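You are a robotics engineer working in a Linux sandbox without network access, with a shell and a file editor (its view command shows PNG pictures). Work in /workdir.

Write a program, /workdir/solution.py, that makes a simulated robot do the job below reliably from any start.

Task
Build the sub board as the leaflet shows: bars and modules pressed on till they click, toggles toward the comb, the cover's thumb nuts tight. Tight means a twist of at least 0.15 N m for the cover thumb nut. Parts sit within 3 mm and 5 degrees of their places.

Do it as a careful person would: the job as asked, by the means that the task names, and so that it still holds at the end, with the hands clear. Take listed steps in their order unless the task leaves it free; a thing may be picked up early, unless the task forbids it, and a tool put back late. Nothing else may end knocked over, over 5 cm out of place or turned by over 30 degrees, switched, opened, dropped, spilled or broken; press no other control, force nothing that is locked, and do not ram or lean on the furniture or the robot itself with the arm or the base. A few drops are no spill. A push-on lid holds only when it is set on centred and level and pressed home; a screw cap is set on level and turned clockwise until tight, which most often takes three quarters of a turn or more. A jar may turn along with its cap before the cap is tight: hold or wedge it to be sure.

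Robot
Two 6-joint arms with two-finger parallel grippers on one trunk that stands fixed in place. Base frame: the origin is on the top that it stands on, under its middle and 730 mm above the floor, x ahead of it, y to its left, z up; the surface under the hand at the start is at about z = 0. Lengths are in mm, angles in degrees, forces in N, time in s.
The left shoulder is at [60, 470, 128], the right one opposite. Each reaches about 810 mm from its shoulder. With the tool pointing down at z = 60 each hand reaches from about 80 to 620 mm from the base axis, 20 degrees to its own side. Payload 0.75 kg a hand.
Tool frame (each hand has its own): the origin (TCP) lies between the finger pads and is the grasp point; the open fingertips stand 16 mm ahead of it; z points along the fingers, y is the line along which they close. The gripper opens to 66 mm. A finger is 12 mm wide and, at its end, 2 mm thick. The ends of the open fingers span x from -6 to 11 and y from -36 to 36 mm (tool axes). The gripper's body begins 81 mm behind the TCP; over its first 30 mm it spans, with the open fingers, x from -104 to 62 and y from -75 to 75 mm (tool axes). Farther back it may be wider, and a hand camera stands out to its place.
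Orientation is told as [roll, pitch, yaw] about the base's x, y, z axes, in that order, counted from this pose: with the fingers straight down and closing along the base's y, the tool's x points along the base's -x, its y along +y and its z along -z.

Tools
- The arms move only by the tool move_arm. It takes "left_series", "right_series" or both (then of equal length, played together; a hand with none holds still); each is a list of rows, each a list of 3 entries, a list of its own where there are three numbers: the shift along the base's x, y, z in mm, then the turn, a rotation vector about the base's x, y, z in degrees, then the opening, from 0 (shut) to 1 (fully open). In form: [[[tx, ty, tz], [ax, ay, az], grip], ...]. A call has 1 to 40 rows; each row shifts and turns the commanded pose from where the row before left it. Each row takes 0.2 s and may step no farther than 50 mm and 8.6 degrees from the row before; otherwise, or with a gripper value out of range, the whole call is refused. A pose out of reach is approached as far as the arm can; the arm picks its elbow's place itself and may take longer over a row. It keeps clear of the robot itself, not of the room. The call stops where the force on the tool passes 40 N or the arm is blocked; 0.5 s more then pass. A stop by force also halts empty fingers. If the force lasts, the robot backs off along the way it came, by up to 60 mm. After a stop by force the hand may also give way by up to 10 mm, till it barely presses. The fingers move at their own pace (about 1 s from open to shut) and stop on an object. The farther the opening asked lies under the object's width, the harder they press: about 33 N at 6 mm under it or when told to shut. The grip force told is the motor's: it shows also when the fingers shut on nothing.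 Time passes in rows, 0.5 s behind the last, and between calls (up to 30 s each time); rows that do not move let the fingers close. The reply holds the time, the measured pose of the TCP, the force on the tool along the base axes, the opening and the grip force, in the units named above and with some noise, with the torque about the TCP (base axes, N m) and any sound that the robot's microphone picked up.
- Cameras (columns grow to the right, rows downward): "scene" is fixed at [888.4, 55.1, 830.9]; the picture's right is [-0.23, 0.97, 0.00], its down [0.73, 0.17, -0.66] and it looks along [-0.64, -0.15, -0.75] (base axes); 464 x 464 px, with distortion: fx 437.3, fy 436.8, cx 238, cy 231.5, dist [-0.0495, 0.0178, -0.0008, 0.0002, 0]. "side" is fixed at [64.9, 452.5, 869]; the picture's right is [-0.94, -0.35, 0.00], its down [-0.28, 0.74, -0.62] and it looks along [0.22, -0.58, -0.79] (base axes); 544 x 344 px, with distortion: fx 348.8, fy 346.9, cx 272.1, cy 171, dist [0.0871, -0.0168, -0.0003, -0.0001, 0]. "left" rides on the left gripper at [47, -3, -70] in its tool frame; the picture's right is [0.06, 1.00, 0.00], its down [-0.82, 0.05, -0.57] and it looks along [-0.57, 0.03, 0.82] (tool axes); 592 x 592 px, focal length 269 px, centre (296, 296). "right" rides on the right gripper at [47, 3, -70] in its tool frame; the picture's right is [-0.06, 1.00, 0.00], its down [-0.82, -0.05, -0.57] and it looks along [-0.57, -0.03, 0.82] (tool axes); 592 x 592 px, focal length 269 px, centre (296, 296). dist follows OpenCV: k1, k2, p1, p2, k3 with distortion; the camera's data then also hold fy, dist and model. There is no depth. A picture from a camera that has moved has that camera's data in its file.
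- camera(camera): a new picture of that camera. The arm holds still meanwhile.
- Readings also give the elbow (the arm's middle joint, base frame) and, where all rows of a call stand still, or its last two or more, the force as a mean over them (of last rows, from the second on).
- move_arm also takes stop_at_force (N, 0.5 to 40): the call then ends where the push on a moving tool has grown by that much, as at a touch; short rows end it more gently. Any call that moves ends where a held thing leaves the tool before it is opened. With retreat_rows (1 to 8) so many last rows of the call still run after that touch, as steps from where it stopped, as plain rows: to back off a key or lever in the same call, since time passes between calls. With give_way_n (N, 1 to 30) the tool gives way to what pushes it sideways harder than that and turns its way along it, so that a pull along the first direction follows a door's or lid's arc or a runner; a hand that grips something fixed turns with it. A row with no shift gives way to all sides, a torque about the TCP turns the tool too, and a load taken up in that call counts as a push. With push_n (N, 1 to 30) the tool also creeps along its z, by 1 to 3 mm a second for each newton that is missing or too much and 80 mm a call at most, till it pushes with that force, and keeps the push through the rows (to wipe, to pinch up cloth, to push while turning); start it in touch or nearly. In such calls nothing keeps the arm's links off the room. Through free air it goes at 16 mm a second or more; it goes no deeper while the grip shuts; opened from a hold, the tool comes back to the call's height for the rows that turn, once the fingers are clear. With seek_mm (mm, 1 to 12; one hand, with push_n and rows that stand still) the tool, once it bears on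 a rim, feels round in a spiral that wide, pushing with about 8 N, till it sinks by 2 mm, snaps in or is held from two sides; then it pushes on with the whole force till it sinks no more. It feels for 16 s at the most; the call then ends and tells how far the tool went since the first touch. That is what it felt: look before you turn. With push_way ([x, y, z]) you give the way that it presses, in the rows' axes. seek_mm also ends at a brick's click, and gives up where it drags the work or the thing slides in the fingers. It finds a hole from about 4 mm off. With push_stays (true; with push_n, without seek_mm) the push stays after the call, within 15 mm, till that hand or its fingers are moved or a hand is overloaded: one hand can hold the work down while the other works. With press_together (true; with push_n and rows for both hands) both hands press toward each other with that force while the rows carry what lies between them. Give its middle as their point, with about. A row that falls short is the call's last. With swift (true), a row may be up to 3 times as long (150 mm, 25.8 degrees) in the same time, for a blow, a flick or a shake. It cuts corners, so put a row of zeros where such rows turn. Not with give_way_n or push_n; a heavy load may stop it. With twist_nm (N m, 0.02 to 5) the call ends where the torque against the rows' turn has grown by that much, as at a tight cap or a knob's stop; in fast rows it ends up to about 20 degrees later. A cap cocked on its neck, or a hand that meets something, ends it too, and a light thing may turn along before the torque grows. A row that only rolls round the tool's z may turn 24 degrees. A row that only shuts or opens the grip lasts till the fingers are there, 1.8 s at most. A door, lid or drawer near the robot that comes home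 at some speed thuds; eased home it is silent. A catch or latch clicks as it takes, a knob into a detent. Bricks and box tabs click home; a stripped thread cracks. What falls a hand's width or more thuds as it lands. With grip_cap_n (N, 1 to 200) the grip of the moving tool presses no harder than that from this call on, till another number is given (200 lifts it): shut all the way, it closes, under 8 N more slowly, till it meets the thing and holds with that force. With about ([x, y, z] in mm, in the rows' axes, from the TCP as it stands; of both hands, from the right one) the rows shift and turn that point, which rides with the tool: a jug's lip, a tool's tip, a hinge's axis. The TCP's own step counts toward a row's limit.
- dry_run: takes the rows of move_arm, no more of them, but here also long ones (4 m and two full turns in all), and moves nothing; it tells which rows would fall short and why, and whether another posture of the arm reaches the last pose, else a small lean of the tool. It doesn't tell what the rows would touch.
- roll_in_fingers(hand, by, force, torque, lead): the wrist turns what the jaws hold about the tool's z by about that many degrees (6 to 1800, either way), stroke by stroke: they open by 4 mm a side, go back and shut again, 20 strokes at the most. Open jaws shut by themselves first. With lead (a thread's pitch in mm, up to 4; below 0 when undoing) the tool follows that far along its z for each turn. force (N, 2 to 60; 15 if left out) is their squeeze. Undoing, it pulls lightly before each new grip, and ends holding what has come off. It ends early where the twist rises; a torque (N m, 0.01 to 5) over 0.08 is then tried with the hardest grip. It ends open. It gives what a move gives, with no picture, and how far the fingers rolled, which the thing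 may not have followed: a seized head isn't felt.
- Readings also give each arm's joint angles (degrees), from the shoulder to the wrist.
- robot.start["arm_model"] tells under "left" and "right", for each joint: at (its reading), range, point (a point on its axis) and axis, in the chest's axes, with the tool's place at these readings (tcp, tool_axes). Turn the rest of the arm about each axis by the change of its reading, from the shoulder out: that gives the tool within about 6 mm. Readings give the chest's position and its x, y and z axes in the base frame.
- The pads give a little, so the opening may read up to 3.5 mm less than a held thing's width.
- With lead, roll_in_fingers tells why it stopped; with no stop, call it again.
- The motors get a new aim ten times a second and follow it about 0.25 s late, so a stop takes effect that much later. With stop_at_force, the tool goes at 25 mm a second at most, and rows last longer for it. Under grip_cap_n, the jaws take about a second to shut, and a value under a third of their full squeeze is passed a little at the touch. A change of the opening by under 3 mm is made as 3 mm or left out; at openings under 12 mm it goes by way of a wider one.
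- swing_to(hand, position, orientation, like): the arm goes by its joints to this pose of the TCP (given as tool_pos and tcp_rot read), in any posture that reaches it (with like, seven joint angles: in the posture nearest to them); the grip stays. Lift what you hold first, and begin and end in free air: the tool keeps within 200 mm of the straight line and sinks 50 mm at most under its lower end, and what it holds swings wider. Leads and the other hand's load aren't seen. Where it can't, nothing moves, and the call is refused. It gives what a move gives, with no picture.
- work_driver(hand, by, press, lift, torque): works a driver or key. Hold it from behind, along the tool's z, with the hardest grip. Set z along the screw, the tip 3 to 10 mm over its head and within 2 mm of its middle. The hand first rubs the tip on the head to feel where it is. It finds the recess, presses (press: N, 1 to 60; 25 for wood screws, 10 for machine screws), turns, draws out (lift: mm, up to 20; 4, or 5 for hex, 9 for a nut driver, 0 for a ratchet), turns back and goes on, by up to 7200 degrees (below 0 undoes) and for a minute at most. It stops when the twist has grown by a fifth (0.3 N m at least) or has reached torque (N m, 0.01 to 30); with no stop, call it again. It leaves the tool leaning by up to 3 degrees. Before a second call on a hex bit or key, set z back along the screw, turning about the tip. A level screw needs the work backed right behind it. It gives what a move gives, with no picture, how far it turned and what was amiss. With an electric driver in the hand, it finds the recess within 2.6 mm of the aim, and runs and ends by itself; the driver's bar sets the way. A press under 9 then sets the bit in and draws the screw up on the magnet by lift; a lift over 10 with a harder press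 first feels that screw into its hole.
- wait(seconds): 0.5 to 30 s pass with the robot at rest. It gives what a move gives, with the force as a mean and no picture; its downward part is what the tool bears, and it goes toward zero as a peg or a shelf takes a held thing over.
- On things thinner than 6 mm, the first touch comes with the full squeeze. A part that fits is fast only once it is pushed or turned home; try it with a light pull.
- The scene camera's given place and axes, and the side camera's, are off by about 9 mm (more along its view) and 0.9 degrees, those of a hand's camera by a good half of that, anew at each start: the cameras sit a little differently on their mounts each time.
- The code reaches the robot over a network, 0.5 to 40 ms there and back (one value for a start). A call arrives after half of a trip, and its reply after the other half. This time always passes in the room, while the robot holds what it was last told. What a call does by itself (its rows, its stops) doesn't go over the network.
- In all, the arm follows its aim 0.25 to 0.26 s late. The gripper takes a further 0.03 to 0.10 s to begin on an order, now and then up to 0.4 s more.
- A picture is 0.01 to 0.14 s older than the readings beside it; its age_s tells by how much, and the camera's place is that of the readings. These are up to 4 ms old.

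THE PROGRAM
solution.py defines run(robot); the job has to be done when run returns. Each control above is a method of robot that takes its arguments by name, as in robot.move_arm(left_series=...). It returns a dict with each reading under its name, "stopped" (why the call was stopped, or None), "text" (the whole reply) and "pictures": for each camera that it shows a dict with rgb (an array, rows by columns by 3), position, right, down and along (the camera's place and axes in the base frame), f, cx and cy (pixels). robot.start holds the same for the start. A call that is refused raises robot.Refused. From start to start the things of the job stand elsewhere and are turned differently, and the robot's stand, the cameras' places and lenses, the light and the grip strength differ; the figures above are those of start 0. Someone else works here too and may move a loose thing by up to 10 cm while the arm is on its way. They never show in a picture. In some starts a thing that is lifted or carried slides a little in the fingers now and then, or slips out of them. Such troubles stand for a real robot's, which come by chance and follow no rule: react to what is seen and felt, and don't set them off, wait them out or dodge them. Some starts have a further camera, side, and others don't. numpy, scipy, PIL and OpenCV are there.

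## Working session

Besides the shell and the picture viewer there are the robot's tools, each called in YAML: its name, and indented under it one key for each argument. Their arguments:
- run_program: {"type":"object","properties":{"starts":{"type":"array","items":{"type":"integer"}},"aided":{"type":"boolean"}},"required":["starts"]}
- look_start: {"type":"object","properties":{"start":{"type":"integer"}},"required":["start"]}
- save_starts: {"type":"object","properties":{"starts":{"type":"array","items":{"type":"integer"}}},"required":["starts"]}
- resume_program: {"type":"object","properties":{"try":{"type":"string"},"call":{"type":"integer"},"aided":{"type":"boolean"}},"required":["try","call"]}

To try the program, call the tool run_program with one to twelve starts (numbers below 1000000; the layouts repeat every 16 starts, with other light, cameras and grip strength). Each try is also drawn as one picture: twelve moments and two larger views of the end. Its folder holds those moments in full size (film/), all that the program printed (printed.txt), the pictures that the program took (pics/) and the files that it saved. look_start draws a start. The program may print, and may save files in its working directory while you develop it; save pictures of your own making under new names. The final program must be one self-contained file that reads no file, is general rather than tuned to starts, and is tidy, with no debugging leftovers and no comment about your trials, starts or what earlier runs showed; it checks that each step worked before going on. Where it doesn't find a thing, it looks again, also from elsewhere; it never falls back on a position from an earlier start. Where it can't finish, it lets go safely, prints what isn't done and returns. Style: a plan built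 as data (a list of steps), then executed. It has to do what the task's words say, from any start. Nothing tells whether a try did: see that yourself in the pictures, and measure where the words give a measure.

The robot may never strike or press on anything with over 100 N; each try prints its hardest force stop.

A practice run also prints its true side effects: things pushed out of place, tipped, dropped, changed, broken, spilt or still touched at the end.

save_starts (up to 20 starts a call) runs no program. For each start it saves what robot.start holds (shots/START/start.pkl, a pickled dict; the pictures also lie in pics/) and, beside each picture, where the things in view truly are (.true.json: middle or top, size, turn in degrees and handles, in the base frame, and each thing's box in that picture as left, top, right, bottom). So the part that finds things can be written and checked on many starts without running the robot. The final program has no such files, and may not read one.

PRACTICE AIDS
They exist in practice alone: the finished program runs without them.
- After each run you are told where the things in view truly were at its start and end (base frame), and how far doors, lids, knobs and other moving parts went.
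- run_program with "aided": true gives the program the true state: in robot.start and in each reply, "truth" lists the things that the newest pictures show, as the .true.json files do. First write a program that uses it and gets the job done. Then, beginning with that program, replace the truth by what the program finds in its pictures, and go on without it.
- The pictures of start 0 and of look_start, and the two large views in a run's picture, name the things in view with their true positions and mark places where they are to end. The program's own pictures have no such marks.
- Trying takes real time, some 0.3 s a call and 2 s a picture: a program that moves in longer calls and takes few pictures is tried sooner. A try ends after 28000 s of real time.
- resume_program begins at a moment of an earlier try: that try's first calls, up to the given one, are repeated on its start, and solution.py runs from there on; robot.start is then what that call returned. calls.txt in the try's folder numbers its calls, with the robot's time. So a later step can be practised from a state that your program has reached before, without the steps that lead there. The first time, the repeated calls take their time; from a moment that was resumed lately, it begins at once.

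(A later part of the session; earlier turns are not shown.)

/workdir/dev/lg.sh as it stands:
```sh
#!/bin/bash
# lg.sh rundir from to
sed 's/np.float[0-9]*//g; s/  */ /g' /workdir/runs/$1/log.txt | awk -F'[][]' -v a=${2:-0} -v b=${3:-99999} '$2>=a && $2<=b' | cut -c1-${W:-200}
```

```bash
cd /workdir/dev; cat w1.py | head -40; ls ../runs/020_start3/film; W=170 ./lg.sh 020_start3 830 1090 | grep -v "bear" | head -90
```

```text
# w1.py run calls... : hand views with the believed bodies; name=only these bodies; R=radius close-up about that body
from lib import *
d=sys.argv[1]; V,R=snaps(d); ims=[]; only=os.environ.get('B'); rad=float(os.environ.get('R',0)); size=int(os.environ.get('S',440))
for a in sys.argv[2:]:
    i=min(V,key=lambda k:abs(k-int(a))); v=V[i]; bs=bodies_of(v); show=[b for b in bs if (only in b.name if only else b.name==v.tag)]
    if os.environ.get('RAW'): draw=[]
    else: draw=show+([CASE] if os.environ.get('C') else [])
    if rad:
        pt=np.array(eval(os.environ['P'])) if os.environ.get('P') else show[0].middle()
        ims.append(closeup(v,pt,rad,size,draw,scene=bs+[CASE,BOARD],r=.6))
    else: ims.append(cv2.resize(overlay(v,draw,1,scene=bs+[CASE,BOARD],r=.6),(size,size)))
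sheet(ims,min(len(ims),int(os.environ.get('N',3))))
00_0s.png
01_81s.png
02_120s.png
03_195s.png
04_333s.png
05_524s.png
06_729s.png
07_1008s.png
08_1243s.png
09_1532s.png
10_1789s.png
11_2174s.png
[830] in hand sub board cover 0.42 0.58 [-0.56 -0.3 0.32 0.1 -0.58 -0.12] [-0.57 -1. -0.65 1.2 -0.76 0. ]
[830] by vision [ 0.44 0.25 -1.53 0.63 -1.11 0.21] [([287.0, -93.0, 76.0], -90.0, 1)]
[837] RESULT sub board cover 0.66 [ 1.6 0.07 -0.39 -0.17 -0.85 -0.24] [([289.0, -92.0, 76.0], -90.0, 1)]
[837] CHECKPOINT sub board cover
[837] LEG cover thumb nut 0 right (0, 0, 10.5) True [ 289.08 -452.23 15.05] [222. 7. 92.] 0.04
[841] examine cover thumb nut 0 [((0.57), (0.69)), ((0.6), (0.47))] [0.53] [-0.05 0.17 -0.04 -0.04 -0.12 0. ]
[844] descent [ 0.65 -0.09 0.57 0.05 0.3 -0.27] [1. 0.6 4.4]
[845] grip 24.00 25 [ 0.89 -0.08 0.98 0.04 0.2 -0.27] [-0.21 -0.01 -0.41 0.01 0.1 -0. ]
[847] in hand cover thumb nut 0 0.76 0.75 [-0.24 0.07 -0.23 0.02 0. -0. ] [-0.16 0.07 -0.4 0.02 0. -0. ]
[849] in hand cover thumb nut 0 0.84 0.84 [-0.23 0. -0.32 0.01 0.04 -0. ] [-0.11 0.01 -0.57 0.01 0.04 -0. ]
[851] in hand cover thumb nut 0 0.85 0.85 [-0.24 0.04 -0.26 0.01 0.04 -0. ] [-0.16 0.04 -0.46 0.01 0.04 -0. ]
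[855] lined up 4 [-0.4 -0.38 1.43 0.27 -0.12 -0.19]
[856] sunk [-0.41 -1.6 -6.42 -0.78 0.23 0.08] [ 1.9 4.6 16.5] False
[857] wiggled [-0.47 -2.18 -6.4 -1.01 0.23 0.16] [ 0. -0.9 12.9]
[858] sunk [-0.38 -1.84 -6.39 -0.77 0.45 -0.22] [-1.9 -2.1 8.8] False
[859] wiggled [-0.38 0.29 -2.25 0.19 0.19 -0.22] [ 0. -0.2 10. ]
[860] in hand cover thumb nut 0 0.83 0.85 [-0.24 0.01 -0.35 0.01 0.01 -0. ] [-0.1 0.02 -0.62 0.01 0.01 -0. ]
[860] by vision [-0.21 -0.3 1.4 -0.03 -0.3 0.14] []
[871] stroke None 0.06 [ 0.27 -0.94 0.05] []
[877] regrip 23.50 [-0.79 -0.25 -0.21 0.06 -0.23 0.07] [-0.53 -0.52 -0.47 -0.08 -0.06 0.15]
[894] stroke None 0.04 [ 0.46 0.07 -0.93] []
[903] regrip 23.00 [ 0.15 0.08 1.03 0.2 -0.11 -0. ] [ 0.29 0.31 1.08 0.19 -0.25 0. ]
[920] stroke None 0.05 [0.43 0.43 2.85] []
[925] regrip 23.30 [ 0.3 -0.36 1.16 0.03 -0.16 -0.22] [ 0.06 0.07 1.03 0.15 -0.11 -0.52]
[942] stroke None 0.04 [ 0.24 0.94 -0.05] []
[950] regrip 23.80 [-0.06 0.12 -0.87 0.06 -0.08 0.04] [ 0.01 0.12 -0.8 0.12 -0.02 0.14]
[964] roll 101.32 0.11 0.07 [-3.1 -3.9 2.9]
[967] stroke None 0.04 [0.5 0.24 0.18] []
[972] regrip 23.30 [-0.7 -0.73 -0.25 0.03 0.13 0.15] [-0.73 -0.42 -0.27 -0.08 -0.06 0.25]
[989] stroke None 0.04 [ 0.21 -0.3 -1.2 ] []
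[996] regrip 23.00 [-0.65 -0.04 0.03 0.19 -0.11 0.24] [-0.23 0.17 0.15 0.14 -0.17 -0.07]
[1013] stroke None 0.04 [ 0.22 0.45 -0.78] []
[1018] regrip 23.50 [-0.2 -0. -0.63 0.09 0.05 0.09] [-0.6 -0.2 -0.82 0.09 0.05 0.1 ]
[1021] roll -120.13 0.10 0.06 [-0.9 -4.1 6.9]
[1022] roll -114.08 0.17 0.13 [1. 0. 8.]
[1023] roll -107.92 0.11 0.07 [ 0.5 -0.2 6.4]
[1024] roll -102.36 0.16 0.12 [0.7 0.9 8.4]
[1025] roll -95.99 0.15 0.11 [1.4 1.2 7.8]
[1026] roll -90.15 0.14 0.10 [ 2.1 4.2 11.3]
[1027] roll -84.06 0.13 0.09 [2.1 2. 8.4]
[1028] roll -78.42 0.19 0.15 [0.9 0. 6.9]
[1029] roll -71.84 0.12 0.07 [-1.3 -2.5 5. ]
[1030] roll -66.09 0.15 0.11 [-0.7 -0.8 6.8]
[1031] roll -60.19 0.16 0.12 [0.3 0.7 7.4]
[1032] roll -54.12 0.22 0.18 [-1.3 -4.8 6.2]
[1033] roll -48.21 0.22 0.18 [-0.4 -3.9 6. ]
[1034] roll -42.41 0.23 0.18 [-2.4 -8.7 4.1]
[1035] roll -36.17 0.22 0.18 [-2.3 -6.1 6.7]
[1036] roll -29.78 0.21 0.16 [ -4. -11.1 1.8]
[1037] roll -24.05 0.20 0.16 [-2.9 -8. 5. ]
[1038] roll -18.41 0.23 0.18 [-2.2 -6.4 5.3]
[1039] roll -12.13 0.23 0.18 [-3.7 -9.7 2.7]
[1040] roll -6.28 0.22 0.17 [ -3.9 -11.3 1.9]
[1041] roll -0.47 0.26 0.21 [-2.4 -9.2 2.3]
[1042] roll 5.68 0.29 0.25 [-3.3 -9.1 2.2]
[1042] stroke 150.50 0.05 [ 0.64 0.88 -0.27] []
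[1047] regrip 23.30 [ 0.02 -0.05 -0.29 0.01 -0.3 0.2 ] [ 0.69 -0.58 -0.33 -0.16 -0.41 0.2 ]
[1049] roll -140.67 0.22 0.17 [0.9 1. 5.9]
[1050] roll -135.47 0.32 0.27 [-1.7 -8.4 -0.4]
[1050] stroke 9.81 0.05 [ 0.12 -0.93 -0.27] []
[1057] RESULT cover thumb nut 0 0.78 [ 0.74 -0.49 -1.6 0.03 0.07 0. ] []
[1057] CHECKPOINT cover thumb nut
[1057] LEG cover thumb nut 1 right (0, 0, 10.5) True [ 129.64 -339.98 -0.09] [ 354. -193. 92.] 0.01
[1061] examine cover thumb nut 1 [((0.52), (0.55)), ((0.55), (0.34))] [0.5] [-0.4 -0.71 -2.54 -3.19 3.22 0.02]
[1064] descent [-0.51 0.57 -0.18 0.22 0.08 -0.11] [0.1 1.5 4.2]
[1065] grip 22.30 25 [-0. 1.52 1.09 0.16 -0.24 0.08] [-0.41 -0.98 -1.28 0.06 0.32 -0.2 ]
[1067] in hand cover thumb nut 1 0.57 0.78 [-1. -0.07 -1.51 -0. 0.08 -0. ] [-0.1 0.07 -3.26 0. 0.08 0. ]
[1069] in hand cover thumb nut 1 0.70 0.69 [ 0.03 -0.12 0.19 -0.01 0.03 -0. ] [-0.18 -0.19 0.52 -0.02 0.05 -0. ]
[1071] in hand cover thumb nut 1 0.73 0.73 [ 0.01 -0.06 0.18 0.01 0.05 0. ] [-0.19 -0.17 0.54 -0.01 0.06 -0. ]
[1075] lined up 4 [-0.03 0.06 -3.6 -0.02 0. -0.32]
[1076] sunk [-0.84 0.45 -3.7 0.01 0.04 -0.08] [-0.8 -0.8 18.4] False
[1077] in hand cover thumb nut 1 0.78 0.79 [ 0.1 -0.09 -0.04 0.01 0.01 0. ] [ 0.17 -0.1 -0.15 0.01 0. 0. ]
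[1077] by vision [ 0.66 -0.36 3.95 -0.05 -0.07 0.09] [([353.0, -193.0, 103.0], -126.0, 0)]
[1079] in hand cover thumb nut 1 0.79 0.79 [ 0.07 -0.15 0.12 -0. -0.01 -0. ] [ 0. -0.19 0.25 -0.01 -0. -0. ]
[1084] lined up 5 [-0.23 -0.58 0.21 -0.2 -0.25 0.14]
[1085] sunk [-1.13 -2.94 -6.98 -0.69 0.54 0.2 ] [ 1.7 1.5 18.6] False
[1086] wiggled [-1.2 -3.71 -6.53 -0.93 0.97 -0.01] [-0.8 -0.5 14.4]
[1087] sunk [-0.83 -3.78 -6.95 -0.79 0.93 -0.1 ] [ 1.8 3. 11.6] False
[1088] wiggled [ 0.48 -1.89 -6.47 -0.32 0.35 -0.41] [-3.1 0.1 11.9]
[1089] sunk [ 0.17 -2.23 -6.48 -0.38 0.45 -0.31] [-0.4 0.8 13.8] False
[1090] wiggled [-0.35 -3.01 -6.41 -0.62 0.45 -0.01] [ 1.5 2.9 14.1]
```

```bash
cd /workdir/dev; for r in "020_start3 1090 1310" "020_start0 1500 1760" "020_start0 1760 2000"; do set -- $r; echo "== $r"; ./lg.sh $1 $2 $3 | awk '/ roll /{printf "%d:%s ", $3, $4; next} / stroke /{print "|", $0; next}' | cut -c1-420; done; W=150 ./lg.sh 020_start3 1090 1125;  W=150 ./lg.sh 020_start0 1750 1800
```

```text
== 020_start3 1090 1310
147:0.10 | [1114] stroke None 0.06 [-0.47 -4.69 2.27] [([353.0, -191.0, 105.0], -175.0, 21)]
| [1140] stroke None 0.06 [ 0.73 -0.8 1.85] [([353.0, -193.0, 104.0], -112.0, 1)]
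| [1162] stroke None 0.04 [ 1.41 -0.2 0.18] [([352.0, -194.0, 104.0], -52.0, 1)]
-99:0.08 | [1186] stroke None 0.04 [-0.03 -1.97 1.39] [([353.0, -193.0, 103.0], -1.0, 1)]
-119:0.11 -113:0.09 | [1209] stroke None 0.04 [1.37 1.31 2.43] [([353.0, -194.0, 102.0], 69.0, 1)]
| [1232] stroke None 0.04 [ 0.95 -1.12 -1.53] [([352.0, -194.0, 102.0], 140.0, 1)]
60:0.09 | [1254] stroke None 0.04 [-0.08 -1.43 1.04] [([353.0, -193.0, 100.0], -166.0, 1)]
| [1276] stroke None 0.04 [ 1.59 0.45 -0.82] [([352.0, -194.0, 100.0], -106.0, 1)]
-139:0.12 -113:0.12 -107:0.09 -67:0.12 -21:0.16 -16:0.18 -10:0.21 -4:0.25 0:0.34 | [1295] stroke 145.87 0.05 [ 0.98 -0.74 1.96] [([353.0, -193.0, 100.0], 115.0, 1)]
-141:0.40 | [1302] stroke 3.53 0.05 [-0.29 -1.33 -0.31] [([353.0, -193.0, 100.0], 112.0, 1)]
== 020_start0 1500 1760
| [1563] stroke None 0.05 [-0.47 1.15 -1.43] []
120:0.08 | [1589] stroke None 0.04 [-0.2 1.8 -1.13] []
| [1615] stroke None 0.04 [-0.12 0.13 1.43] []
120:0.09 | [1638] stroke None 0.04 [-0.62 0.02 0.06] []
-39:0.09 | [1662] stroke None 0.04 [-0.73 0.01 1.47] []
40:0.09 | [1684] stroke None 0.04 [-0.03 0.55 -1.74] []
| [1706] stroke None 0.04 [-0.19 0.42 2.05] []
-80:0.09 -60:0.10 -54:0.09 -48:0.14 -42:0.14 -36:0.13 -30:0.10 -24:0.09 -4:0.17 1:0.10 7:0.16 13:0.14 19:0.19 25:0.15 30:0.18 37:0.18 43:0.12 49:0.20 55:0.13 60:0.23 66:0.23 72:0.21 78:0.26 84:0.34 | [1739] stroke 229.88 0.04 [ 1.61 -0.61 -1.12] []
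-141:0.34 | [1747] stroke 3.56 0.04 [ 0.36 -0.33 -0.96] []
== 020_start0 1760 2000
| [1823] stroke None 0.06 [ 0.18 0.11 -1.02] [([354.0, -192.0, 103.0], 60.0, 0)]
| [1845] stroke None 0.05 [-0.56 -0.58 0.95] [([355.0, -191.0, 103.0], 121.0, 0)]
99:0.09 139:0.09 | [1869] stroke None 0.05 [0.17 0.94 1.7 ] [([355.0, -191.0, 102.0], 175.0, 0)]
-99:0.09 | [1892] stroke None 0.05 [0.88 0.15 1.7 ] [([354.0, -192.0, 102.0], -137.0, 1)]
-119:0.10 -53:0.09 6:0.10 52:0.10 78:0.09 | [1918] stroke None 0.05 [-0.3 -1. 2.08] [([354.0, -191.0, 102.0], -86.0, 1)]
100:0.09 | [1940] stroke None 0.05 [0.95 0.39 0.01] [([354.0, -192.0, 101.0], -32.0, 1)]
| [1963] stroke None 0.05 [-0.69 -1.29 0.98] [([355.0, -191.0, 100.0], 25.0, 1)]
79:0.23 84:0.31 | [1983] stroke 229.61 0.05 [1.32 0.77 0.31] [([354.0, -192.0, 100.0], 155.0, 1)]
-141:0.32 | [1991] stroke 3.82 0.05 [-1.17 1.05 0.99] [([354.0, -192.0, 100.0], 154.0, 1)]
[1090] wiggled [-0.35 -3.01 -6.41 -0.62 0.45 -0.01] [ 1.5 2.9 14.1]
[1091] sunk [-0.33 -3.14 -6.48 -0.72 0.46 -0.41] [ 0.8 1.2 10.9] False
[1093] in hand cover thumb nut 1 0.81 0.82 [-0.27 -0.18 -0.06 -0.01 0.05 -0. ] [-0.36 -0.23 0.09 -0. 0.04 -0. ]
[1099] lined up 6 [ 0.27 0.26 1.28 -0.13 -0.1 -0.02]
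[1100] sunk [-0.35 0.24 -3.23 0.05 0.12 -0.1 ] [ 0.1 -0.5 11.4] False
[1101] in hand cover thumb nut 1 0.79 0.78 [-0.25 -0.2 -0.37 -0.01 0. -0. ] [-0.13 -0.22 -0.61 -0.01 0.01 -0. ]
[1101] by vision [ 0.78 -0.34 3.77 -0.03 -0.25 0.04] [([354.0, -193.0, 104.0], -128.0, 0)]
[1103] in hand cover thumb nut 1 0.80 0.80 [-0.29 -0.22 -0.23 -0.02 0. -0. ] [-0.29 -0.28 -0.24 -0.01 -0.01 -0. ]
[1108] lined up 5 [ 0.03 -0.7 1.31 -0.26 -0.05 -0.11]
[1109] sunk [ 0.12 -2.74 -5.31 -0.46 0.62 0.23] [ 0.7 1.3 15.4] False
[1110] wiggled [ 0.33 -1.34 -2.08 -0.35 0.41 0.07] [-1. -2. 9.1]
[1111] in hand cover thumb nut 1 0.38 0.62 [-0.96 -0.07 -0.28 -0. 0.01 -0. ] [-2.99 -0.78 2.51 -0. 0.01 -0. ]
[1111] by vision [-0.27 -1.26 -0.49 0.35 -0.42 -0.05] [([351.0, -191.0, 105.0], -130.0, 22)]
[1114] roll 147.69 0.10 0.04 [ 3. 3.1 10.5]
[1114] stroke None 0.06 [-0.47 -4.69 2.27] [([353.0, -191.0, 105.0], -175.0, 21)]
[1123] regrip 23.80 [ 0.45 -0.09 1.56 -0.12 -0.37 0.04] [ 1.02 -1.55 1.27 0.02 -0.13 0.02]
[1754] RESULT cover thumb nut 0 0.74 [-0.35 0.68 -3.72 0.68 -4.73 0. ] []
[1754] CHECKPOINT cover thumb nut
[1754] LEG cover thumb nut 1 right (0, 0, 8.5) False [ 226.06 -560.6 16.43] [ 430. -488. 27.45] 30.02
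[1758] examine cover thumb nut 1 [((0.72), (0.87)), ((0.68), (0.9))] [0.75] [-0.8 -0.16 -0.05 -0.12 -0.01 0. ]
[1761] descent [-0.26 0.44 0.94 -0.09 0.19 -0.28] [ 2.2 -1. 3.4]
[1762] grip 24.00 25 [ 0.05 0.23 1.32 -0.14 0.11 -0.28] [-0.29 0.2 -0.39 0.05 0.08 -0. ]
[1764] in hand cover thumb nut 1 0.80 0.80 [ 0.14 -0.01 0.02 -0. -0.02 -0. ] [ 0.16 -0.01 -0.01 -0. -0.01 -0. ]
[1766] in hand cover thumb nut 1 0.82 0.82 [ 0.13 -0.02 0.02 0. -0.02 0. ] [ 0.15 -0.02 -0.02 0. -0.02 0. ]
[1768] set down [-0.63 0.02 -1.4 -0.33 -0.01 -0.31] [-11.2 3.2 11.1]
[1769] set down [-0.68 0.2 -1.18 -1.24 0.81 0.09] [ 4.5 -3.4 13.8]
[1770] set down [-0.69 0.2 -1.1 -1.28 0.76 0.12] [-6.2 0.9 16.7]
[1773] LEG cover thumb nut 1 right (0, 0, 10.5) False [ 430. -488. 27.45] [ 350. -480. 14.96] 45.00
[1778] examine cover thumb nut 1 [((0.45), (0.61)), ((0.37), (0.44))] [0.37] [-0.49 -1.21 -1.4 6.03 0.01 -1.6 ]
[1781] descent [ 0.71 -0.38 1.42 -0.12 -0.01 0.01] [1.1 1. 3. ]
[1782] grip 23.30 25 [ 0.6 -0.03 2.07 0.08 -0.08 -0.12] [ 0.11 -0.31 -0.69 -0.2 0.07 0.14]
[1784] in hand cover thumb nut 1 0.69 0.68 [ 0.16 -0.02 -0.11 0.01 -0.04 0.01] [ 0.24 -0.03 -0.26 0.01 -0.04 0.01]
[1786] in hand cover thumb nut 1 0.73 0.74 [ 0.29 0.03 -0.37 -0.01 -0.07 -0.01] [ 0.5 0.02 -0.77 -0.01 -0.06 -0.01]
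[1788] set down [-0.5 -0.12 -0.51 -0.22 0.35 0.13] [-1.2 -1.2 9. ]
[1791] LEG cover thumb nut 1 right (0, 0, 10.5) True [ 350. -480. 14.96] [ 354. -193. 92.] 0.00
[1796] examine cover thumb nut 1 [((0.62), (0.7)), ((0.64), (0.5))] [0.48] [ 0.43 0.15 -0.2 -0.01 -0.1 -0. ]
[1799] descent [-0.09 0.03 1.14 -0.09 -0.05 -0.53] [1.8 0.2 3.7]
[1800] grip 23.50 25 [ 0.74 -0.07 1.74 -0.08 -0.15 -0.23] [-0.8 0.11 -0.59 -0.01 0.1 -0.3 ]
```

```bash
cd /workdir/dev; W=170 ./lg.sh 020_start0 1398 1530 | grep -v "bear\|in hand"; echo; W=170 ./lg.sh 020_start3 440 512 | grep -v "bear"
```

```text
[1399] RESULT six amp breaker 0.76 [-0.22 0.21 -0.02 0.2 -0.11 0.11] [([289.0, -155.0, 61.0], -90.0, 0)]
[1399] CHECKPOINT six amp breaker
[1399] LEG blank module left (0, -1.0, 62) False [448.03 37.04 14.87] [120. -80. 0.] 14.93
[1404] examine blank module [((0.81), (0.81))] [0.74] [-0.24 -0.09 -0.03 0. 0.06 -0.15]
[1407] descent [-0.25 0.57 -4.82 0.16 0.15 0.16] [ 8.2 -7.7 1.9]
[1408] MISHAP blank module the fingers did not get hold of it
[1408] LEG blank module left (0, -1.0, 62) False [447.8 36.95 14.84] [120. 70. 0.] 14.93
[1412] examine blank module [((0.84), (0.79))] [0.87] [-0.06 -0.24 -0.43 -0.15 -0.05 -0.1 ]
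[1415] descent [-0.12 0.28 -2.01 -0.03 0.2 0.48] [ 1.5 -1. 2.5]
[1416] grip 43.80 45 [ 0.66 0.33 0.36 0.27 -0.1 0.41] [-0.7 0.03 -2.39 -0.3 0.29 0.07]
[1422] set down [-0.06 -1.56 1.39 0.1 -0.04 -0.25] [ 0.2 -1.9 10.6]
[1425] LEG blank module right (0, -1.0, 62) True [120. 70. 0.] [ 288. -174. 21.] 0.00
[1430] examine blank module [((0.67), (0.84))] [0.73] [ 0.44 1.42 -1.53 0.16 0.09 0.38]
[1433] descent [-1.55 0.25 0.97 -0.02 0.04 -0.3 ] [-0.3 -4. 1.7]
[1435] grip 43.80 45 [ 0.05 0.14 0.93 -0.02 -0.32 0.19] [ 0. 0.3 -0.01 0.14 -0.03 -0.1 ]
[1442] lined up 1 [ 0.39 -0.34 -2.09 0.1 -0.02 0.01]
[1443] sunk [ 0.33 -0.4 -13.17 0.11 -0.01 -0.06] [1.7 0.4 3.4] False
[1444] sunk [-0.4 -0.72 -7.65 0.01 -0.01 -0.04] [-0.9 1.8 3.3] False
[1445] sunk [-0.87 -0.57 -3.53 0.01 0.1 -0.03] [0. 0.9 7.4] False
[1452] by vision [-0.09 0.45 -0.89 1.15 -0.11 -0.01] [([289.0, -174.0, 57.0], 90.0, 1)]
[1459] RESULT blank module 0.75 [-0.1 -0.75 -0.47 1.72 0.17 0.02] [([289.0, -174.0, 57.0], 90.0, 1)]
[1459] CHECKPOINT blank module
[1459] LEG comb busbar right (-12, 0, 18.5) True [ 436.11 -112.98 17.84] [ 253.5 -111. 60.7] 0.41
[1463] examine comb busbar [((0.74), (0.82))] [0.73] [-0.44 -0.76 -2.34 -0.21 0.89 -0.01]
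[1466] descent [ 0.14 0.3 0.05 -0.28 -0.08 -0.31] [2. 1. 2.7]
[1467] grip 18.70 20 [-0.02 1.11 1.34 -0.18 -0.18 -0.1 ] [ 0.19 -0.78 -1.29 -0.11 0.1 -0.2 ]
[1474] lined up 1 [ 0.18 -0.41 -2.34 -0.2 -0.05 0.05]
[1475] sunk [-0.27 -1.33 -3.39 0.1 0.17 -0.09] [1.4 0.5 3.1] False
[1481] by vision [ 1.41 -0.58 -2.34 -0.26 -1.67 -0.17] [([244.0, -111.0, 73.0], -91.0, 3)]
[1488] RESULT comb busbar 0.45 [-1.3 0.15 1.98 0.48 -1.18 -0.66] [([244.0, -111.0, 73.0], -91.0, 4)]
[1488] CHECKPOINT comb busbar
[1488] LEG sub board cover right (-46, 0, 49.5) True [ 407.96 -373.05 14.92] [288. -93. 48.] 0.09
[1492] examine sub board cover [((0.51), (0.46))] [-0.24] [ 0.24 -0.07 -0.66 -0.65 0.34 0.07]
[1492] local search ((0.94150114), (0.805658605342618), array([ 344.9 , -348.45, 41.62]))
[1492] LEG sub board cover right (-46, 0, 49.5) True [ 344.87 -348.48 14.32] [288. -93. 48.] 0.10
[1496] examine sub board cover [((0.93), (0.72))] [0.9] [ 0.7 -0.54 0.42 0.03 -0.17 0.15]
[1499] descent [-1.04 1.45 1.06 0.17 -0.27 0.11] [0.4 0.3 3.5]
[1503] grip 11.40 10 [-1.15 1.15 -0.57 -0.17 0.32 -0.49] [ 0. -0.29 -0. 0. -0. 0.1 ]
[1511] lined up 2 [ 0.45 -0.3 0.63 -0.02 0.06 -0.12]
[1512] sunk [ 0.64 0.27 -2.77 -0.01 -0.02 -0.1 ] [0.6 1.8 1.6] False
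[1517] by vision [ 0.18 -0.34 0.37 0.21 -1.53 -0.08] [([289.0, -93.0, 76.0], -90.0, 1)]
[1524] RESULT sub board cover 0.65 [-0.33 -0.41 0.36 -0.27 -1.08 0.17] [([289.0, -93.0, 76.0], -90.0, 1)]
[1524] CHECKPOINT sub board cover
[1524] LEG cover thumb nut 0 right (0, 0, 10.5) True [ 189.64 -378.99 14.98] [222. 7. 92.] 0.03
[1528] examine cover thumb nut 0 [((0.67), (0.59)), ((0.7), (0.4))] [0.6] [ 0.25 -0.37 -0.68 -3.87 0.75 -0.01]

[440] examine twenty five amp breaker [((0.58), (0.82))] [0.57] [ 0.86 0.4 -1.48 0.38 -0.15 0.57]
[443] descent [ 0.24 0.01 -0.18 -0.1 0.02 0.11] [0.4 2. 4. ]
[444] grip 44.20 45 [0.45 1.79 4.02 0.69 0.02 0.25] [-0.21 -1.56 -4.2 -0.78 0. -0.14]
[446] in hand twenty five amp breaker 0.69 0.70 [-0.31 -0.09 -0.22 -0.03 -0.03 -0.1 ] [-0.34 -0.09 -0.28 -0.05 -0.07 -0.2 ]
[448] in hand twenty five amp breaker 0.65 0.65 [-0.27 -0.08 -0.27 -0.04 0.02 -0.04] [-0.27 -0.05 -0.36 -0.08 -0.01 -0.08]
[451] in hand twenty five amp breaker 0.73 0.73 [-0.28 -0.1 -0.22 -0.03 0.02 -0.06] [-0.29 -0.1 -0.28 -0.04 0. -0.12]
[458] lined up 6 [-0.61 -1.71 -0.31 -0.3 0.13 -0.07]
[459] sunk [-0.48 -1.69 -7.26 -0.61 0.31 -0.15] [ 2.7 1.9 16.7] False
[460] wiggled [-0.57 -1.96 -6.97 -0.82 0.42 -0.08] [ 1. 2.2 17.3]
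[461] sunk [-0.59 -1.91 -7.05 -0.62 0.32 -0.05] [-5.2 -5.3 2.3] False
[462] wiggled [-0.59 -1.81 -7. -0.3 0.12 -0.1 ] [-1.5 -2. 6.7]
[463] sunk [-0.57 -1.83 -6.89 -0.41 0.12 -0.02] [ 3.4 5. 14.8] False
[464] wiggled [-0.53 -0.77 -6.97 -0.51 0.32 -0.05] [-1.3 -0.8 9. ]
[465] sunk [-0.54 -0.71 -6.9 -0.62 0.42 -0.07] [0. 1.2 8.5] False
[467] in hand twenty five amp breaker 0.38 0.72 [-0.57 0.1 1.01 -0.17 -0.59 -0.2 ] [-2.09 -0.53 4.19 0.38 -1.46 -0.01]
[472] lined up 5 [ 0.12 0.27 -1.69 -0.07 0.17 0.01]
[473] sunk [ 0.13 0.03 -4.59 -0.29 0.25 -0.03] [ 2.8 2. 10. ] False
[474] wiggled [ 0.09 -0.15 -4.05 -0.39 0.15 -0.04] [1.3 1.3 9. ]
[475] sunk [ 0.09 -0.15 -4.05 -0.39 0.15 -0.04] [1.3 0.6 9.4] False
[476] wiggled [-0.04 -0.29 -4.07 -0.37 -0.05 -0.02] [1.5 0.4 9.1]
[477] sunk [-0.03 -0.28 -3.97 -0.37 -0.05 -0.02] [ 3.3 5.1 12. ] False
[478] wiggled [-0.12 -0.45 -3.85 -0.3 0.16 0.07] [1.1 1. 9.7]
[479] sunk [-0.12 -0.45 -3.85 -0.3 0.16 0.07] [3.4 3.9 9.9] False
[481] in hand twenty five amp breaker 0.74 0.75 [ 0.06 -0.07 -0. 0.07 0.07 0.01] [ 0.09 -0.16 0.06 0.15 0.13 0.03]
[488] lined up 6 [ 0.55 1.05 -2.1 0.07 -0.07 -0.02]
[489] sunk [-0.04 -0.34 -4.71 -0.25 0.11 -0.07] [ 1. 1. 10.4] False
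[490] wiggled [-0.3 -1.64 -3.8 -0.46 0.21 -0.01] [-3.2 -5.8 6.2]
[491] sunk [-0.4 -1.64 -3.8 -0.46 0.21 -0.01] [0.6 0.5 9.8] False
[492] wiggled [-0.4 -1.74 -3.7 -0.46 0.21 -0.01] [-0.2 -1.7 7.6]
[493] sunk [-0.3 -1.84 -3.7 -0.46 0.21 -0.01] [ 2.3 1.6 11.6] False
[501] in hand twenty five amp breaker 0.57 0.74 [-0.92 -0.02 -0.14 -0.01 -0.44 -0.03] [-1.83 -0.01 -0.74 0.02 -1.62 0.07]
[501] by vision [-0.02 0.32 0.25 1.28 0.37 -0.02] [([288.0, -85.0, 61.0], -90.0, 1)]
[508] RESULT twenty five amp breaker 0.74 [ 0.42 -1. 0.74 1.58 0.34 0.16] [([288.0, -85.0, 61.0], -90.0, 1)]
[508] CHECKPOINT twenty five amp breaker
[508] LEG second twenty amp breaker left (0, -1.0, 62) False [263. 277.03 14.99] [120. 60. 0.] 0.08
```

```bash
cd /workdir/dev; python3 - <<'E'
import re,glob
for d in ['020_start0','020_start3','020_start5','020_start10']:
    print('==',d); name=''; out=''
    for l in open(f'/workdir/runs/{d}/log.txt'):
        l=re.sub(r'np.float\d*','',l); m=re.match(r'\[(\d+)\] +(\S+)',l)
        if not m: continue
        k=m[2]; nums=lambda: [float(x) for x in re.findall(r'-?\d+\.?\d*(?:e-?\d+)?',l[l.index(k):])]
        if k=='LEG': name=l[l.index('LEG')+4:].split(' (')[0][:14]
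        if k=='lined':
            if out: print(out)
            n=nums(); out='%-14s L%d(%.1f,%.1f)'%(name,n[0],n[1],n[2])
        if k in('sunk','wiggled','lowered','bear'):
            n=nums(); out+=' %s%.1f/%d%s'%(k[0] if k!='bear' else '',-n[2],n[8],'*' if 'True' in l else '')
        if k=='CHECKPOINT' and out: print(out[:200]); out=''
E
```

```text
== 020_start0
cable entry 1  L3(-0.0,0.1) s17.8/3 l0.5/7 0.4/12
cable entry 2  L6(0.6,1.2) s18.2/4 w10.2/-2 l0.9/6 0.9/10
cable entry 0  L5(0.2,-0.0) s18.3/3 s14.4/4 l0.3/10
earth bar righ L3(0.2,0.4) s1.4/13 1.4/15 1.3/17 1.2/18 0.1/22*
neutral bar ri L2(0.4,-0.1) s4.6/15 w2.2/10 2.2/13 2.1/16 2.1/16 2.0/18 1.9/26 1.8/33
neutral bar ri L6(1.2,0.5) s4.0/13 w1.4/10 1.4/12 1.3/13 1.1/17 1.1/23 1.1/25 1.0/30 0.9/32 0.9/35
neutral bar ri L3(-0.2,-0.2) s5.4/18 w5.1/15 s5.2/6 w4.8/11 s4.8/13 w4.0/15 s3.9/15
neutral bar ri L1(0.0,0.4) s3.2/11 2.6/15 2.5/17 2.4/19 2.2/26 2.2/28 2.1/33
neutral bar ri L6(0.8,0.9) s3.9/12 w1.8/10 1.8/12 1.6/15 1.6/18 1.6/20 1.6/26 1.4/31 1.4/29 1.1/37
neutral bar ri L3(-0.2,-0.5) s5.1/11 w5.1/11 s5.1/9 w2.2/12 2.1/15 1.9/18 1.9/19 1.9/20 1.9/22 1.8/24 1.8/30 1.7/28 1.7/30 1.5/34
neutral bar ri L4(0.5,0.1) s5.0/14 w2.0/13 1.9/15 1.9/17 1.9/19 1.8/20 1.8/22 1.7/29 1.7/30 1.6/39
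neutral bar ri L1(-0.2,0.1) s4.6/14 w2.1/10 2.0/12 1.9/15 1.9/20 1.9/21 1.8/24 1.7/29 1.7/35
neutral bar ri L6(0.8,0.8) s4.4/12 w1.5/6 1.5/14 1.5/17 1.4/17 1.3/22 1.3/28 1.2/28 1.1/33
neutral bar ri L3(0.3,0.5) s4.6/14 w2.3/13 2.2/16 2.2/17 2.1/21 2.1/21 2.0/27 2.0/27 1.8/33
neutral bar ri L3(-0.3,0.1) s4.6/10 w2.3/7 2.3/9 2.2/11 2.2/17 2.0/18 2.1/24 1.9/29 1.9/29 1.8/32
neutral bar ri L1(-0.0,0.1) s4.0/9 w3.2/11 s3.2/6 3.2/10 3.4/15 3.4/18 3.5/24 3.5/27 3.3/29 2.9/32 2.8/34
neutral bar ri L2(-0.5,-0.3) s3.7/12 w2.4/11 2.3/11 2.3/19 2.3/20 2.2/22 2.2/23 2.1/25 2.1/35
neutral bar ri L2(-0.3,-0.3) s4.2/14 w2.0/11 2.0/9 1.9/14 1.8/18 1.8/18 1.7/26 1.6/30 1.5/31 1.5/39
neutral bar ri L6(0.1,0.2) s5.5/15 w5.3/13 s5.4/8 w1.9/9 1.9/14 1.8/17 1.8/16 1.7/21 1.7/27 1.6/23 1.6/30 1.5/32
neutral bar ri L6(-0.5,-0.2) s4.0/12 w1.5/10 1.4/11 1.4/16 1.4/18 1.3/20 1.3/24 1.3/29 1.2/29 1.2/31 1.1/35
neutral bar ri L2(0.4,-0.2) s5.4/15 w5.6/14 s5.5/12 w3.4/10 s2.4/12 2.5/14 2.3/16 2.4/21 2.3/22 2.2/23 2.1/29 2.0/30 1.9/34
neutral bar ri L1(-0.2,-0.1) s5.8/13 w5.2/13 s5.2/9 w3.9/8 s3.9/11 w2.8/12 2.8/13 2.7/15 2.7/17 2.6/20 2.5/23 2.5/24 2.6/26 2.5/34
neutral bar ri L4(0.3,-0.6) s4.0/14 w1.3/9 1.2/13 1.1/14 1.1/18 1.0/19 1.0/23 0.9/32
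neutral bar ri L4(0.1,0.0) s3.1/11 1.9/11 1.9/14 1.8/17 1.8/21 1.7/24 1.6/26 1.5/28 1.4/34
neutral bar ri L1(0.2,-0.1) s4.7/12 w4.6/11 s4.6/11 w4.4/15 s4.4/13 w4.3/12 s4.3/13
neutral bar ri L6(1.0,1.2) s4.2/12 w1.5/8 1.4/15 1.4/18 1.4/17 1.4/23 1.3/23 1.2/27 1.2/27 1.1/29 0.8/37
neutral bar ri L2(-0.4,0.3) s4.8/10 w1.4/11 1.4/11 1.4/15 1.3/16 1.3/23 1.2/22 1.2/26 1.1/27 1.0/31 0.9/35
neutral bar ri L6(0.2,0.4) s5.2/10 w2.9/9 2.8/10 2.7/14 2.6/20 2.6/23 2.6/23 2.5/28 2.2/31 2.2/33
neutral bar ri L3(0.1,-0.5) s4.5/12 w2.1/5 1.6/9 1.3/13 1.3/17 1.2/21 1.2/27 1.1/30 1.1/30 -0.0/38
neutral bar ri L1(0.3,0.3) s4.1/11 w2.5/9 2.5/13 2.4/14 2.4/18 2.3/21 2.3/22 2.2/26 2.1/31 2.0/36
neutral bar ri L6(-0.2,1.1) s5.1/14 w3.3/11 s3.2/8 w3.1/9 s3.1/13 3.2/14 3.1/16 2.9/21 2.5/20 2.4/23 2.5/26 2.4/31 2.3/37
neutral bar ri L6(-0.4,1.0) s4.0/11 w1.6/10 1.6/11 1.4/13 1.3/19 1.4/22 1.4/24 1.2/29 1.1/31 1.1/31 0.9/37
neutral bar ri L2(-0.2,0.2) s4.1/14 w1.7/9 1.7/12 1.6/15 1.6/18 1.6/22 1.5/22 1.5/28 1.4/30 1.3/33
neutral bar ri L2(0.1,-0.3) s2.6/12 2.3/16 2.3/17 2.1/19 2.0/22 2.0/24 2.1/26 2.1/30 2.1/33
neutral bar ri L4(-0.3,0.1) s5.4/14 w2.6/8 2.6/11 2.5/15 2.4/21 2.4/25 2.3/25 2.3/33
neutral bar ri L2(-0.2,-0.2) s4.1/13 w1.6/14 1.6/15 1.6/16 1.5/18 1.4/20 1.4/23 1.3/29 1.3/31 1.2/36
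neutral bar ri L4(0.3,0.4) s5.3/15 w2.6/10 2.5/14 2.5/17 2.4/19 2.4/27 2.3/31 2.2/30 2.2/33
neutral bar ri L1(0.1,-0.1) s3.4/11 w1.9/9 1.8/12 1.8/15 1.7/19 1.6/21 1.6/26 1.5/30 1.5/29 1.4/33
neutral bar ri L3(-0.0,0.4) s5.0/11 w1.9/11 1.9/13 1.8/17 1.8/19 1.7/20 1.7/24 1.6/28 1.6/28 1.5/32
neutral bar ri L3(-0.2,-0.5) s5.4/15 w4.4/14 s4.6/10 w3.5/9 s3.4/14 w2.6/12 s2.5/14 2.4/16 2.4/17 2.3/20 2.3/23 2.2/27 2.1/30 2.1/30 2.1/32 2.4/2
neutral bar ri L4(-0.0,0.5) s3.3/14 w3.2/11 s3.2/11 3.3/12 3.2/15 2.1/17*
main switch le L6(-0.8,1.4) s1.6/1 1.4/1 1.4/4 1.4/10 -0.1/15*
earth leakage  L2(0.2,0.2) s3.8/14 3.5/15 3.2/16 2.4/15 2.0/20 -0.1/20*
twenty five am L5(0.3,-0.1) s4.3/14 w3.3/10 2.7/11 2.4/17 2.1/19 1.6/19 -0.9/21*
second twenty  L1(-0.0,-0.1) s3.1/13 2.9/12 2.8/13 2.5/18 2.1/17 1.7/23 -0.7/19*
first twenty a L4(0.2,-0.4) s4.3/10 w2.6/9 2.5/11 2.4/13 2.3/18 2.1/20 -0.3/23*
ten amp breake L6(1.0,0.5) s3.4/11 2.1/15 1.7/15 -0.4/14*
six amp breake L6(0.5,0.2) s3.8/11 2.8/12 2.4/12 1.9/15 -0.5/16*
blank module r L1(0.4,-0.3) s13.2/3 s7.7/3 s3.5/7 2.2/5 2.1/12 1.6/13 1.0/13 0.0/16 -1.4/20*
comb busbar ri L1(0.2,-0.4) s3.4/3 0.8/3 -1.6/3 -2.0/8 -2.7/10 -2.8/17
sub board cove L2(0.5,-0.3) s2.8/1 0.5/1 -0.2/6 -0.5/6 -0.5/13
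cover thumb nu L6(0.4,-0.0) s4.1/2 w3.1/2 2.4/1 2.2/-1 1.6/7
cover thumb nu L1(0.2,0.3) s3.0/10
cover thumb nu L3(-0.5,0.5) s6.6/17 w2.2/11
== 020_start3
cable entry 1  L6(-0.3,-0.3) s17.4/2 l-0.0/4 -0.1/9 -0.1/16
cable entry 2  L5(0.3,-0.4) s15.2/4 l1.0/8 1.0/10
cable entry 0  L5(0.6,0.2) s17.8/3 l0.3/9 0.2/11
earth bar righ L2(0.3,0.2) s1.7/7 1.0/15 1.0/14 0.9/17 0.4/20*
neutral bar ri L2(-0.4,-0.1) s1.4/12 1.4/13 1.2/15 0.4/17*
main switch ri L3(-0.1,-0.1) s3.4/12 3.3/10 2.5/9 2.0/14 -0.6/16*
earth leakage  L4(-0.4,0.5) s3.9/11 w3.2/9 s3.2/12 3.1/10 3.0/11 2.1/12 1.8/20 -0.3/24*
twenty five am L6(-0.6,-1.7) s7.3/16 w7.0/17 s7.0/2 w7.0/6 s6.9/14 w7.0/9 s6.9/8
twenty five am L5(0.1,0.3) s4.6/10 w4.0/9 s4.0/9 w4.1/9 s4.0/12 w3.9/9 s3.9/9
twenty five am L6(0.6,1.1) s4.7/10 w3.8/6 s3.8/9 w3.7/7 s3.7/11 3.7/13 3.6/12 2.9/15 2.8/16 2.2/18 2.0/22 -0.7/29*
second twenty  L2(-0.1,0.1) s2.5/13 2.2/10 2.1/16 1.7/15 1.6/17 1.3/19 -1.0/22*
first twenty a L1(-0.2,0.1) s4.1/12 w2.7/10 2.7/11 2.4/14 2.2/17 2.1/21 1.8/23 -0.4/23*
ten amp breake L3(-0.4,0.1) s3.0/10 1.6/15 1.5/17 -1.0/14*
six amp breake L6(0.7,2.9) s3.5/13 2.9/14 2.1/17 2.1/18 1.9/21 1.4/26 -1.4/23*
blank module r L5(0.1,-0.7) s12.4/3 s6.4/2 s3.0/8 1.9/10 1.1/13 -0.2/13 -1.2/12*
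comb busbar ri L1(-0.4,-0.2) s3.0/1 0.2/2 -0.2/7 -0.7/8 -0.9/15
sub board cove L6(-1.0,-0.4) s5.1/1 s1.3/3 -0.3/3 -1.4/3 -2.3/12
cover thumb nu L4(-0.4,-0.4) s6.4/16 w6.4/12 s6.4/8 w2.2/10
cover thumb nu L4(-0.0,0.1) s3.7/18
cover thumb nu L5(-0.2,-0.6) s7.0/18 w6.5/14 s7.0/11 w6.5/11 s6.5/13 w6.4/14 s6.5/10
cover thumb nu L6(0.3,0.3) s3.2/11
cover thumb nu L5(0.0,-0.7) s5.3/15 w2.1/9
== 020_start5
cable entry 2  L6(1.3,1.2) s18.9/3 s18.6/6 w11.5/1 l1.8/4 0.2/6 0.1/9 0.0/17
cable entry 0  L3(0.3,-0.2) s15.0/4 l1.7/13
cable entry 1  L3(0.0,-0.2) s17.9/2 l1.0/4 -1.1/5 -1.2/9 -1.3/13
earth bar righ L1(-0.1,0.1) s2.1/8 1.6/13 1.6/13 1.4/16 1.4/17 0.7/20*
neutral bar ri L6(0.5,1.3) s2.2/10 1.9/15 1.9/15 1.9/17 1.8/21 0.9/23*
main switch ri L4(0.3,0.4) s3.9/11 w3.6/10 s3.6/7 3.4/12 3.4/13 2.8/14 2.7/15 2.3/20 -0.2/24*
earth leakage  L4(0.1,0.5) s4.3/10 w3.1/4 3.1/8 3.0/13 2.7/15 2.5/18 0.4/18*
twenty five am L3(-0.3,-0.2) s3.9/10 w3.0/6 s3.0/11 3.0/13 2.7/14 2.5/17 -0.6/14*
second twenty  L6(-0.5,1.1) s3.2/10 2.8/15 2.3/12 -0.3/12*
first twenty a L2(-0.0,-0.1) s4.0/13 w3.5/8 s3.5/11 3.1/12 2.6/14 2.3/15 2.1/19 -0.4/20*
ten amp breake L6(-0.1,0.3) s3.0/10 2.9/12 2.5/14 -0.3/13*
six amp breake L1(-0.2,0.3) s3.2/11 2.8/11 1.9/14 1.9/15 -0.4/12*
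blank module r L3(0.1,0.5) s13.0/2 s7.7/3 s4.1/6 s2.9/10 2.1/13 1.3/16 -1.0/12*
== 020_start10
cable entry 2  L6(-2.3,-0.7) s23.9/11 w19.5/0 s19.2/2 w12.4/2 l0.6/3 0.4/6 0.3/2 0.2/1 0.1/6 0.1/10 0.0/16
cable entry 0  L6(0.7,-1.2) s18.7/3 w14.9/-3 l0.8/8 0.6/10
cable entry 1  L6(0.3,-0.3) s18.8/3 s14.3/0 l1.6/3 -0.2/9 -0.3/11
earth bar righ L1(0.1,-0.4) s2.0/6 0.9/10 0.6/15 -0.1/12*
neutral bar ri L6(0.9,0.6) s1.6/5 1.1/10 -0.0/14*
main switch le L1(-0.3,-0.2) s3.6/10 3.5/11 3.3/11 2.6/14 2.2/17 -0.2/18*
earth leakage  L3(-0.1,0.3) s3.8/10 w3.4/8 s3.5/3 3.4/0 3.1/2 3.0/7 2.6/16 2.0/19 1.7/18 -0.5/19*
twenty five am L6(9.3,26.4)
twenty five am L6(15.5,24.3)
twenty five am L6(22.5,21.1)
twenty five am L6(26.6,19.9)
twenty five am L6(29.1,17.6)
```

```bash
cd /workdir/dev; RAW=1 R=70 P="(288,-50,85)" S=480 N=2 python3 w1.py 020_start3 803 && cp ../v/a.png ../v/b.png; RAW=1 R=70 P="(288,-50,85)" S=480 N=2 python3 w1.py 020_start5 756 && python3 -c "
import cv2,numpy as np
a=cv2.imread('/workdir/v/b.png');b=cv2.imread('/workdir/v/a.png');cv2.imwrite('/workdir/v/c.png',np.hstack([a,b]))"; ./lg.sh 020_start5 | grep "RESULT blank"; ./lg.sh 020_start3 | grep "RESULT blank\|LEG main"; ./lg.sh 020_start5 | grep "LEG main"; grep -i "main switch" ../truth_all.txt ../dev/truth_all.txt 2>/dev/null | head -20
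```

```text
[730] RESULT blank module 0.72 [-0.1 -0.17 -0.41 0.75 0.02 -0.02] [([288.0, -174.0, 57.0], -90.0, 1)]
[311] LEG main switch left (0, -0.0, 62) False [460.72 173.78 32.61] [120. 60. -0.] 44.97
[329] LEG main switch right (0, -0.0, 62) True [120. 60. -0.] [288. -21. 21.] 0.00
[775] RESULT blank module 0.69 [-0.13 -0.49 -1.07 1.13 0.12 0.15] [([287.0, -174.0, 57.0], -90.0, 0)]
[293] LEG main switch left (0, -0.0, 62) False [525.91 201. 32.8 ] [120. 259.5 17.75] 0.16
[311] LEG main switch left (0, -0.0, 62) False [120. 259.5 17.75] [120. 60. -0.] 45.00
[328] LEG main switch right (0, -0.0, 62) True [120. 60. -0.] [288. -21. 21.] 0.00
../truth_all.txt:   main switch [484, 183, 33] [35, 82, 80] -83 90 [15, 50] 
../truth_all.txt:   main switch [496, 194, 33] [35, 82, 80] 1 90 [15, 50] 
../truth_all.txt:   main switch [491, 135, 33] [35, 82, 80] -45 90 [15, 50] 
../truth_all.txt:   main switch [488, 203, 33] [35, 82, 80] 19 90 [15, 50] 
../truth_all.txt:   main switch [526, 196, 28] [35, 82, 80] 0 108 [-5, 61] 
../truth_all.txt:   main switch [487, 202, 33] [35, 82, 80] -1 90 [15, 50] 
../truth_all.txt:   main switch [475, 185, 33] [35, 82, 80] 53 90 [15, 50] 
../truth_all.txt:   main switch [408, 197, 55] [35, 82, 80] -90 0 [15, 95] 
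../truth_all.txt:   main switch [408, 197, 55] [35, 82, 80] -90 0 [15, 95] 
../truth_all.txt:   main switch [492, 185, 33] [35, 82, 80] -11 90 [15, 50] 
../truth_all.txt:   main switch [339, 212, 55] [35, 82, 80] 0 0 [15, 95] 
../truth_all.txt:   main switch [502, 242, 33] [35, 82, 80] 5 90 [15, 50] 
../truth_all.txt:   main switch [408, 197, 55] [35, 82, 80] -90 0 [15, 95] 
../truth_all.txt:   main switch [408, 247, 55] [35, 82, 80] -90 0 [15, 95] 
../truth_all.txt:   main switch [408, 197, 55] [35, 82, 80] -90 0 [15, 95] 
../truth_all.txt:   main switch [476, 184, 33] [35, 82, 80] 15 90 [15, 50] 
```

```bash
cd /workdir/dev; RAW=1 R=75 P="(288,-70,85)" S=480 N=1 python3 w1.py 020_start3 780 && cp ../v/a.png ../v/b.png; RAW=1 R=75 P="(288,-70,85)" S=480 N=1 python3 w1.py 020_start5 735 && python3 -c "
import cv2,numpy as np
a=cv2.imread('/workdir/v/b.png');b=cv2.imread('/workdir/v/a.png');cv2.imwrite('/workdir/v/c.png',np.hstack([a,b]))" && echo ok
```

```text
Traceback (most recent call last):
  File "/workdir/dev/w1.py", line 10, in <module>
    ims.append(closeup(v,pt,rad,size,draw,scene=bs+[CASE,BOARD],r=.6))
               ~~~~~~~^^^^^^^^^^^^^^^^^^^^^^^^^^^^^^^^^^^^^^^^^^^^^^^
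  File "<string>", line 18, in closeup
  File "<string>", line 11, in overlay
cv2.error: OpenCV(4.12.0) /io/opencv/modules/imgproc/src/resize.cpp:4208: error: (-215:Assertion failed) !ssize.empty() in function 'resize'

Traceback (most recent call last):
  File "/workdir/dev/w1.py", line 10, in <module>
    ims.append(closeup(v,pt,rad,size,draw,scene=bs+[CASE,BOARD],r=.6))
               ~~~~~~~^^^^^^^^^^^^^^^^^^^^^^^^^^^^^^^^^^^^^^^^^^^^^^^
  File "<string>", line 18, in closeup
  File "<string>", line 11, in overlay
cv2.error: OpenCV(4.12.0) /io/opencv/modules/imgproc/src/resize.cpp:4208: error: (-215:Assertion failed) !ssize.empty() in function 'resize'
```

```bash
cd /workdir/dev; RAW=1 R=75 P="(288,-70,85)" S=480 N=1 python3 w1.py 020_start3 774 && cp ../v/a.png ../v/b.png; RAW=1 R=75 P="(288,-70,85)" S=480 N=1 python3 w1.py 020_start5 729 && python3 -c "
import cv2,numpy as np
a=cv2.imread('/workdir/v/b.png');b=cv2.imread('/workdir/v/a.png');cv2.imwrite('/workdir/v/c.png',np.hstack([a,b]))" && echo ok
```

```text
ok
```

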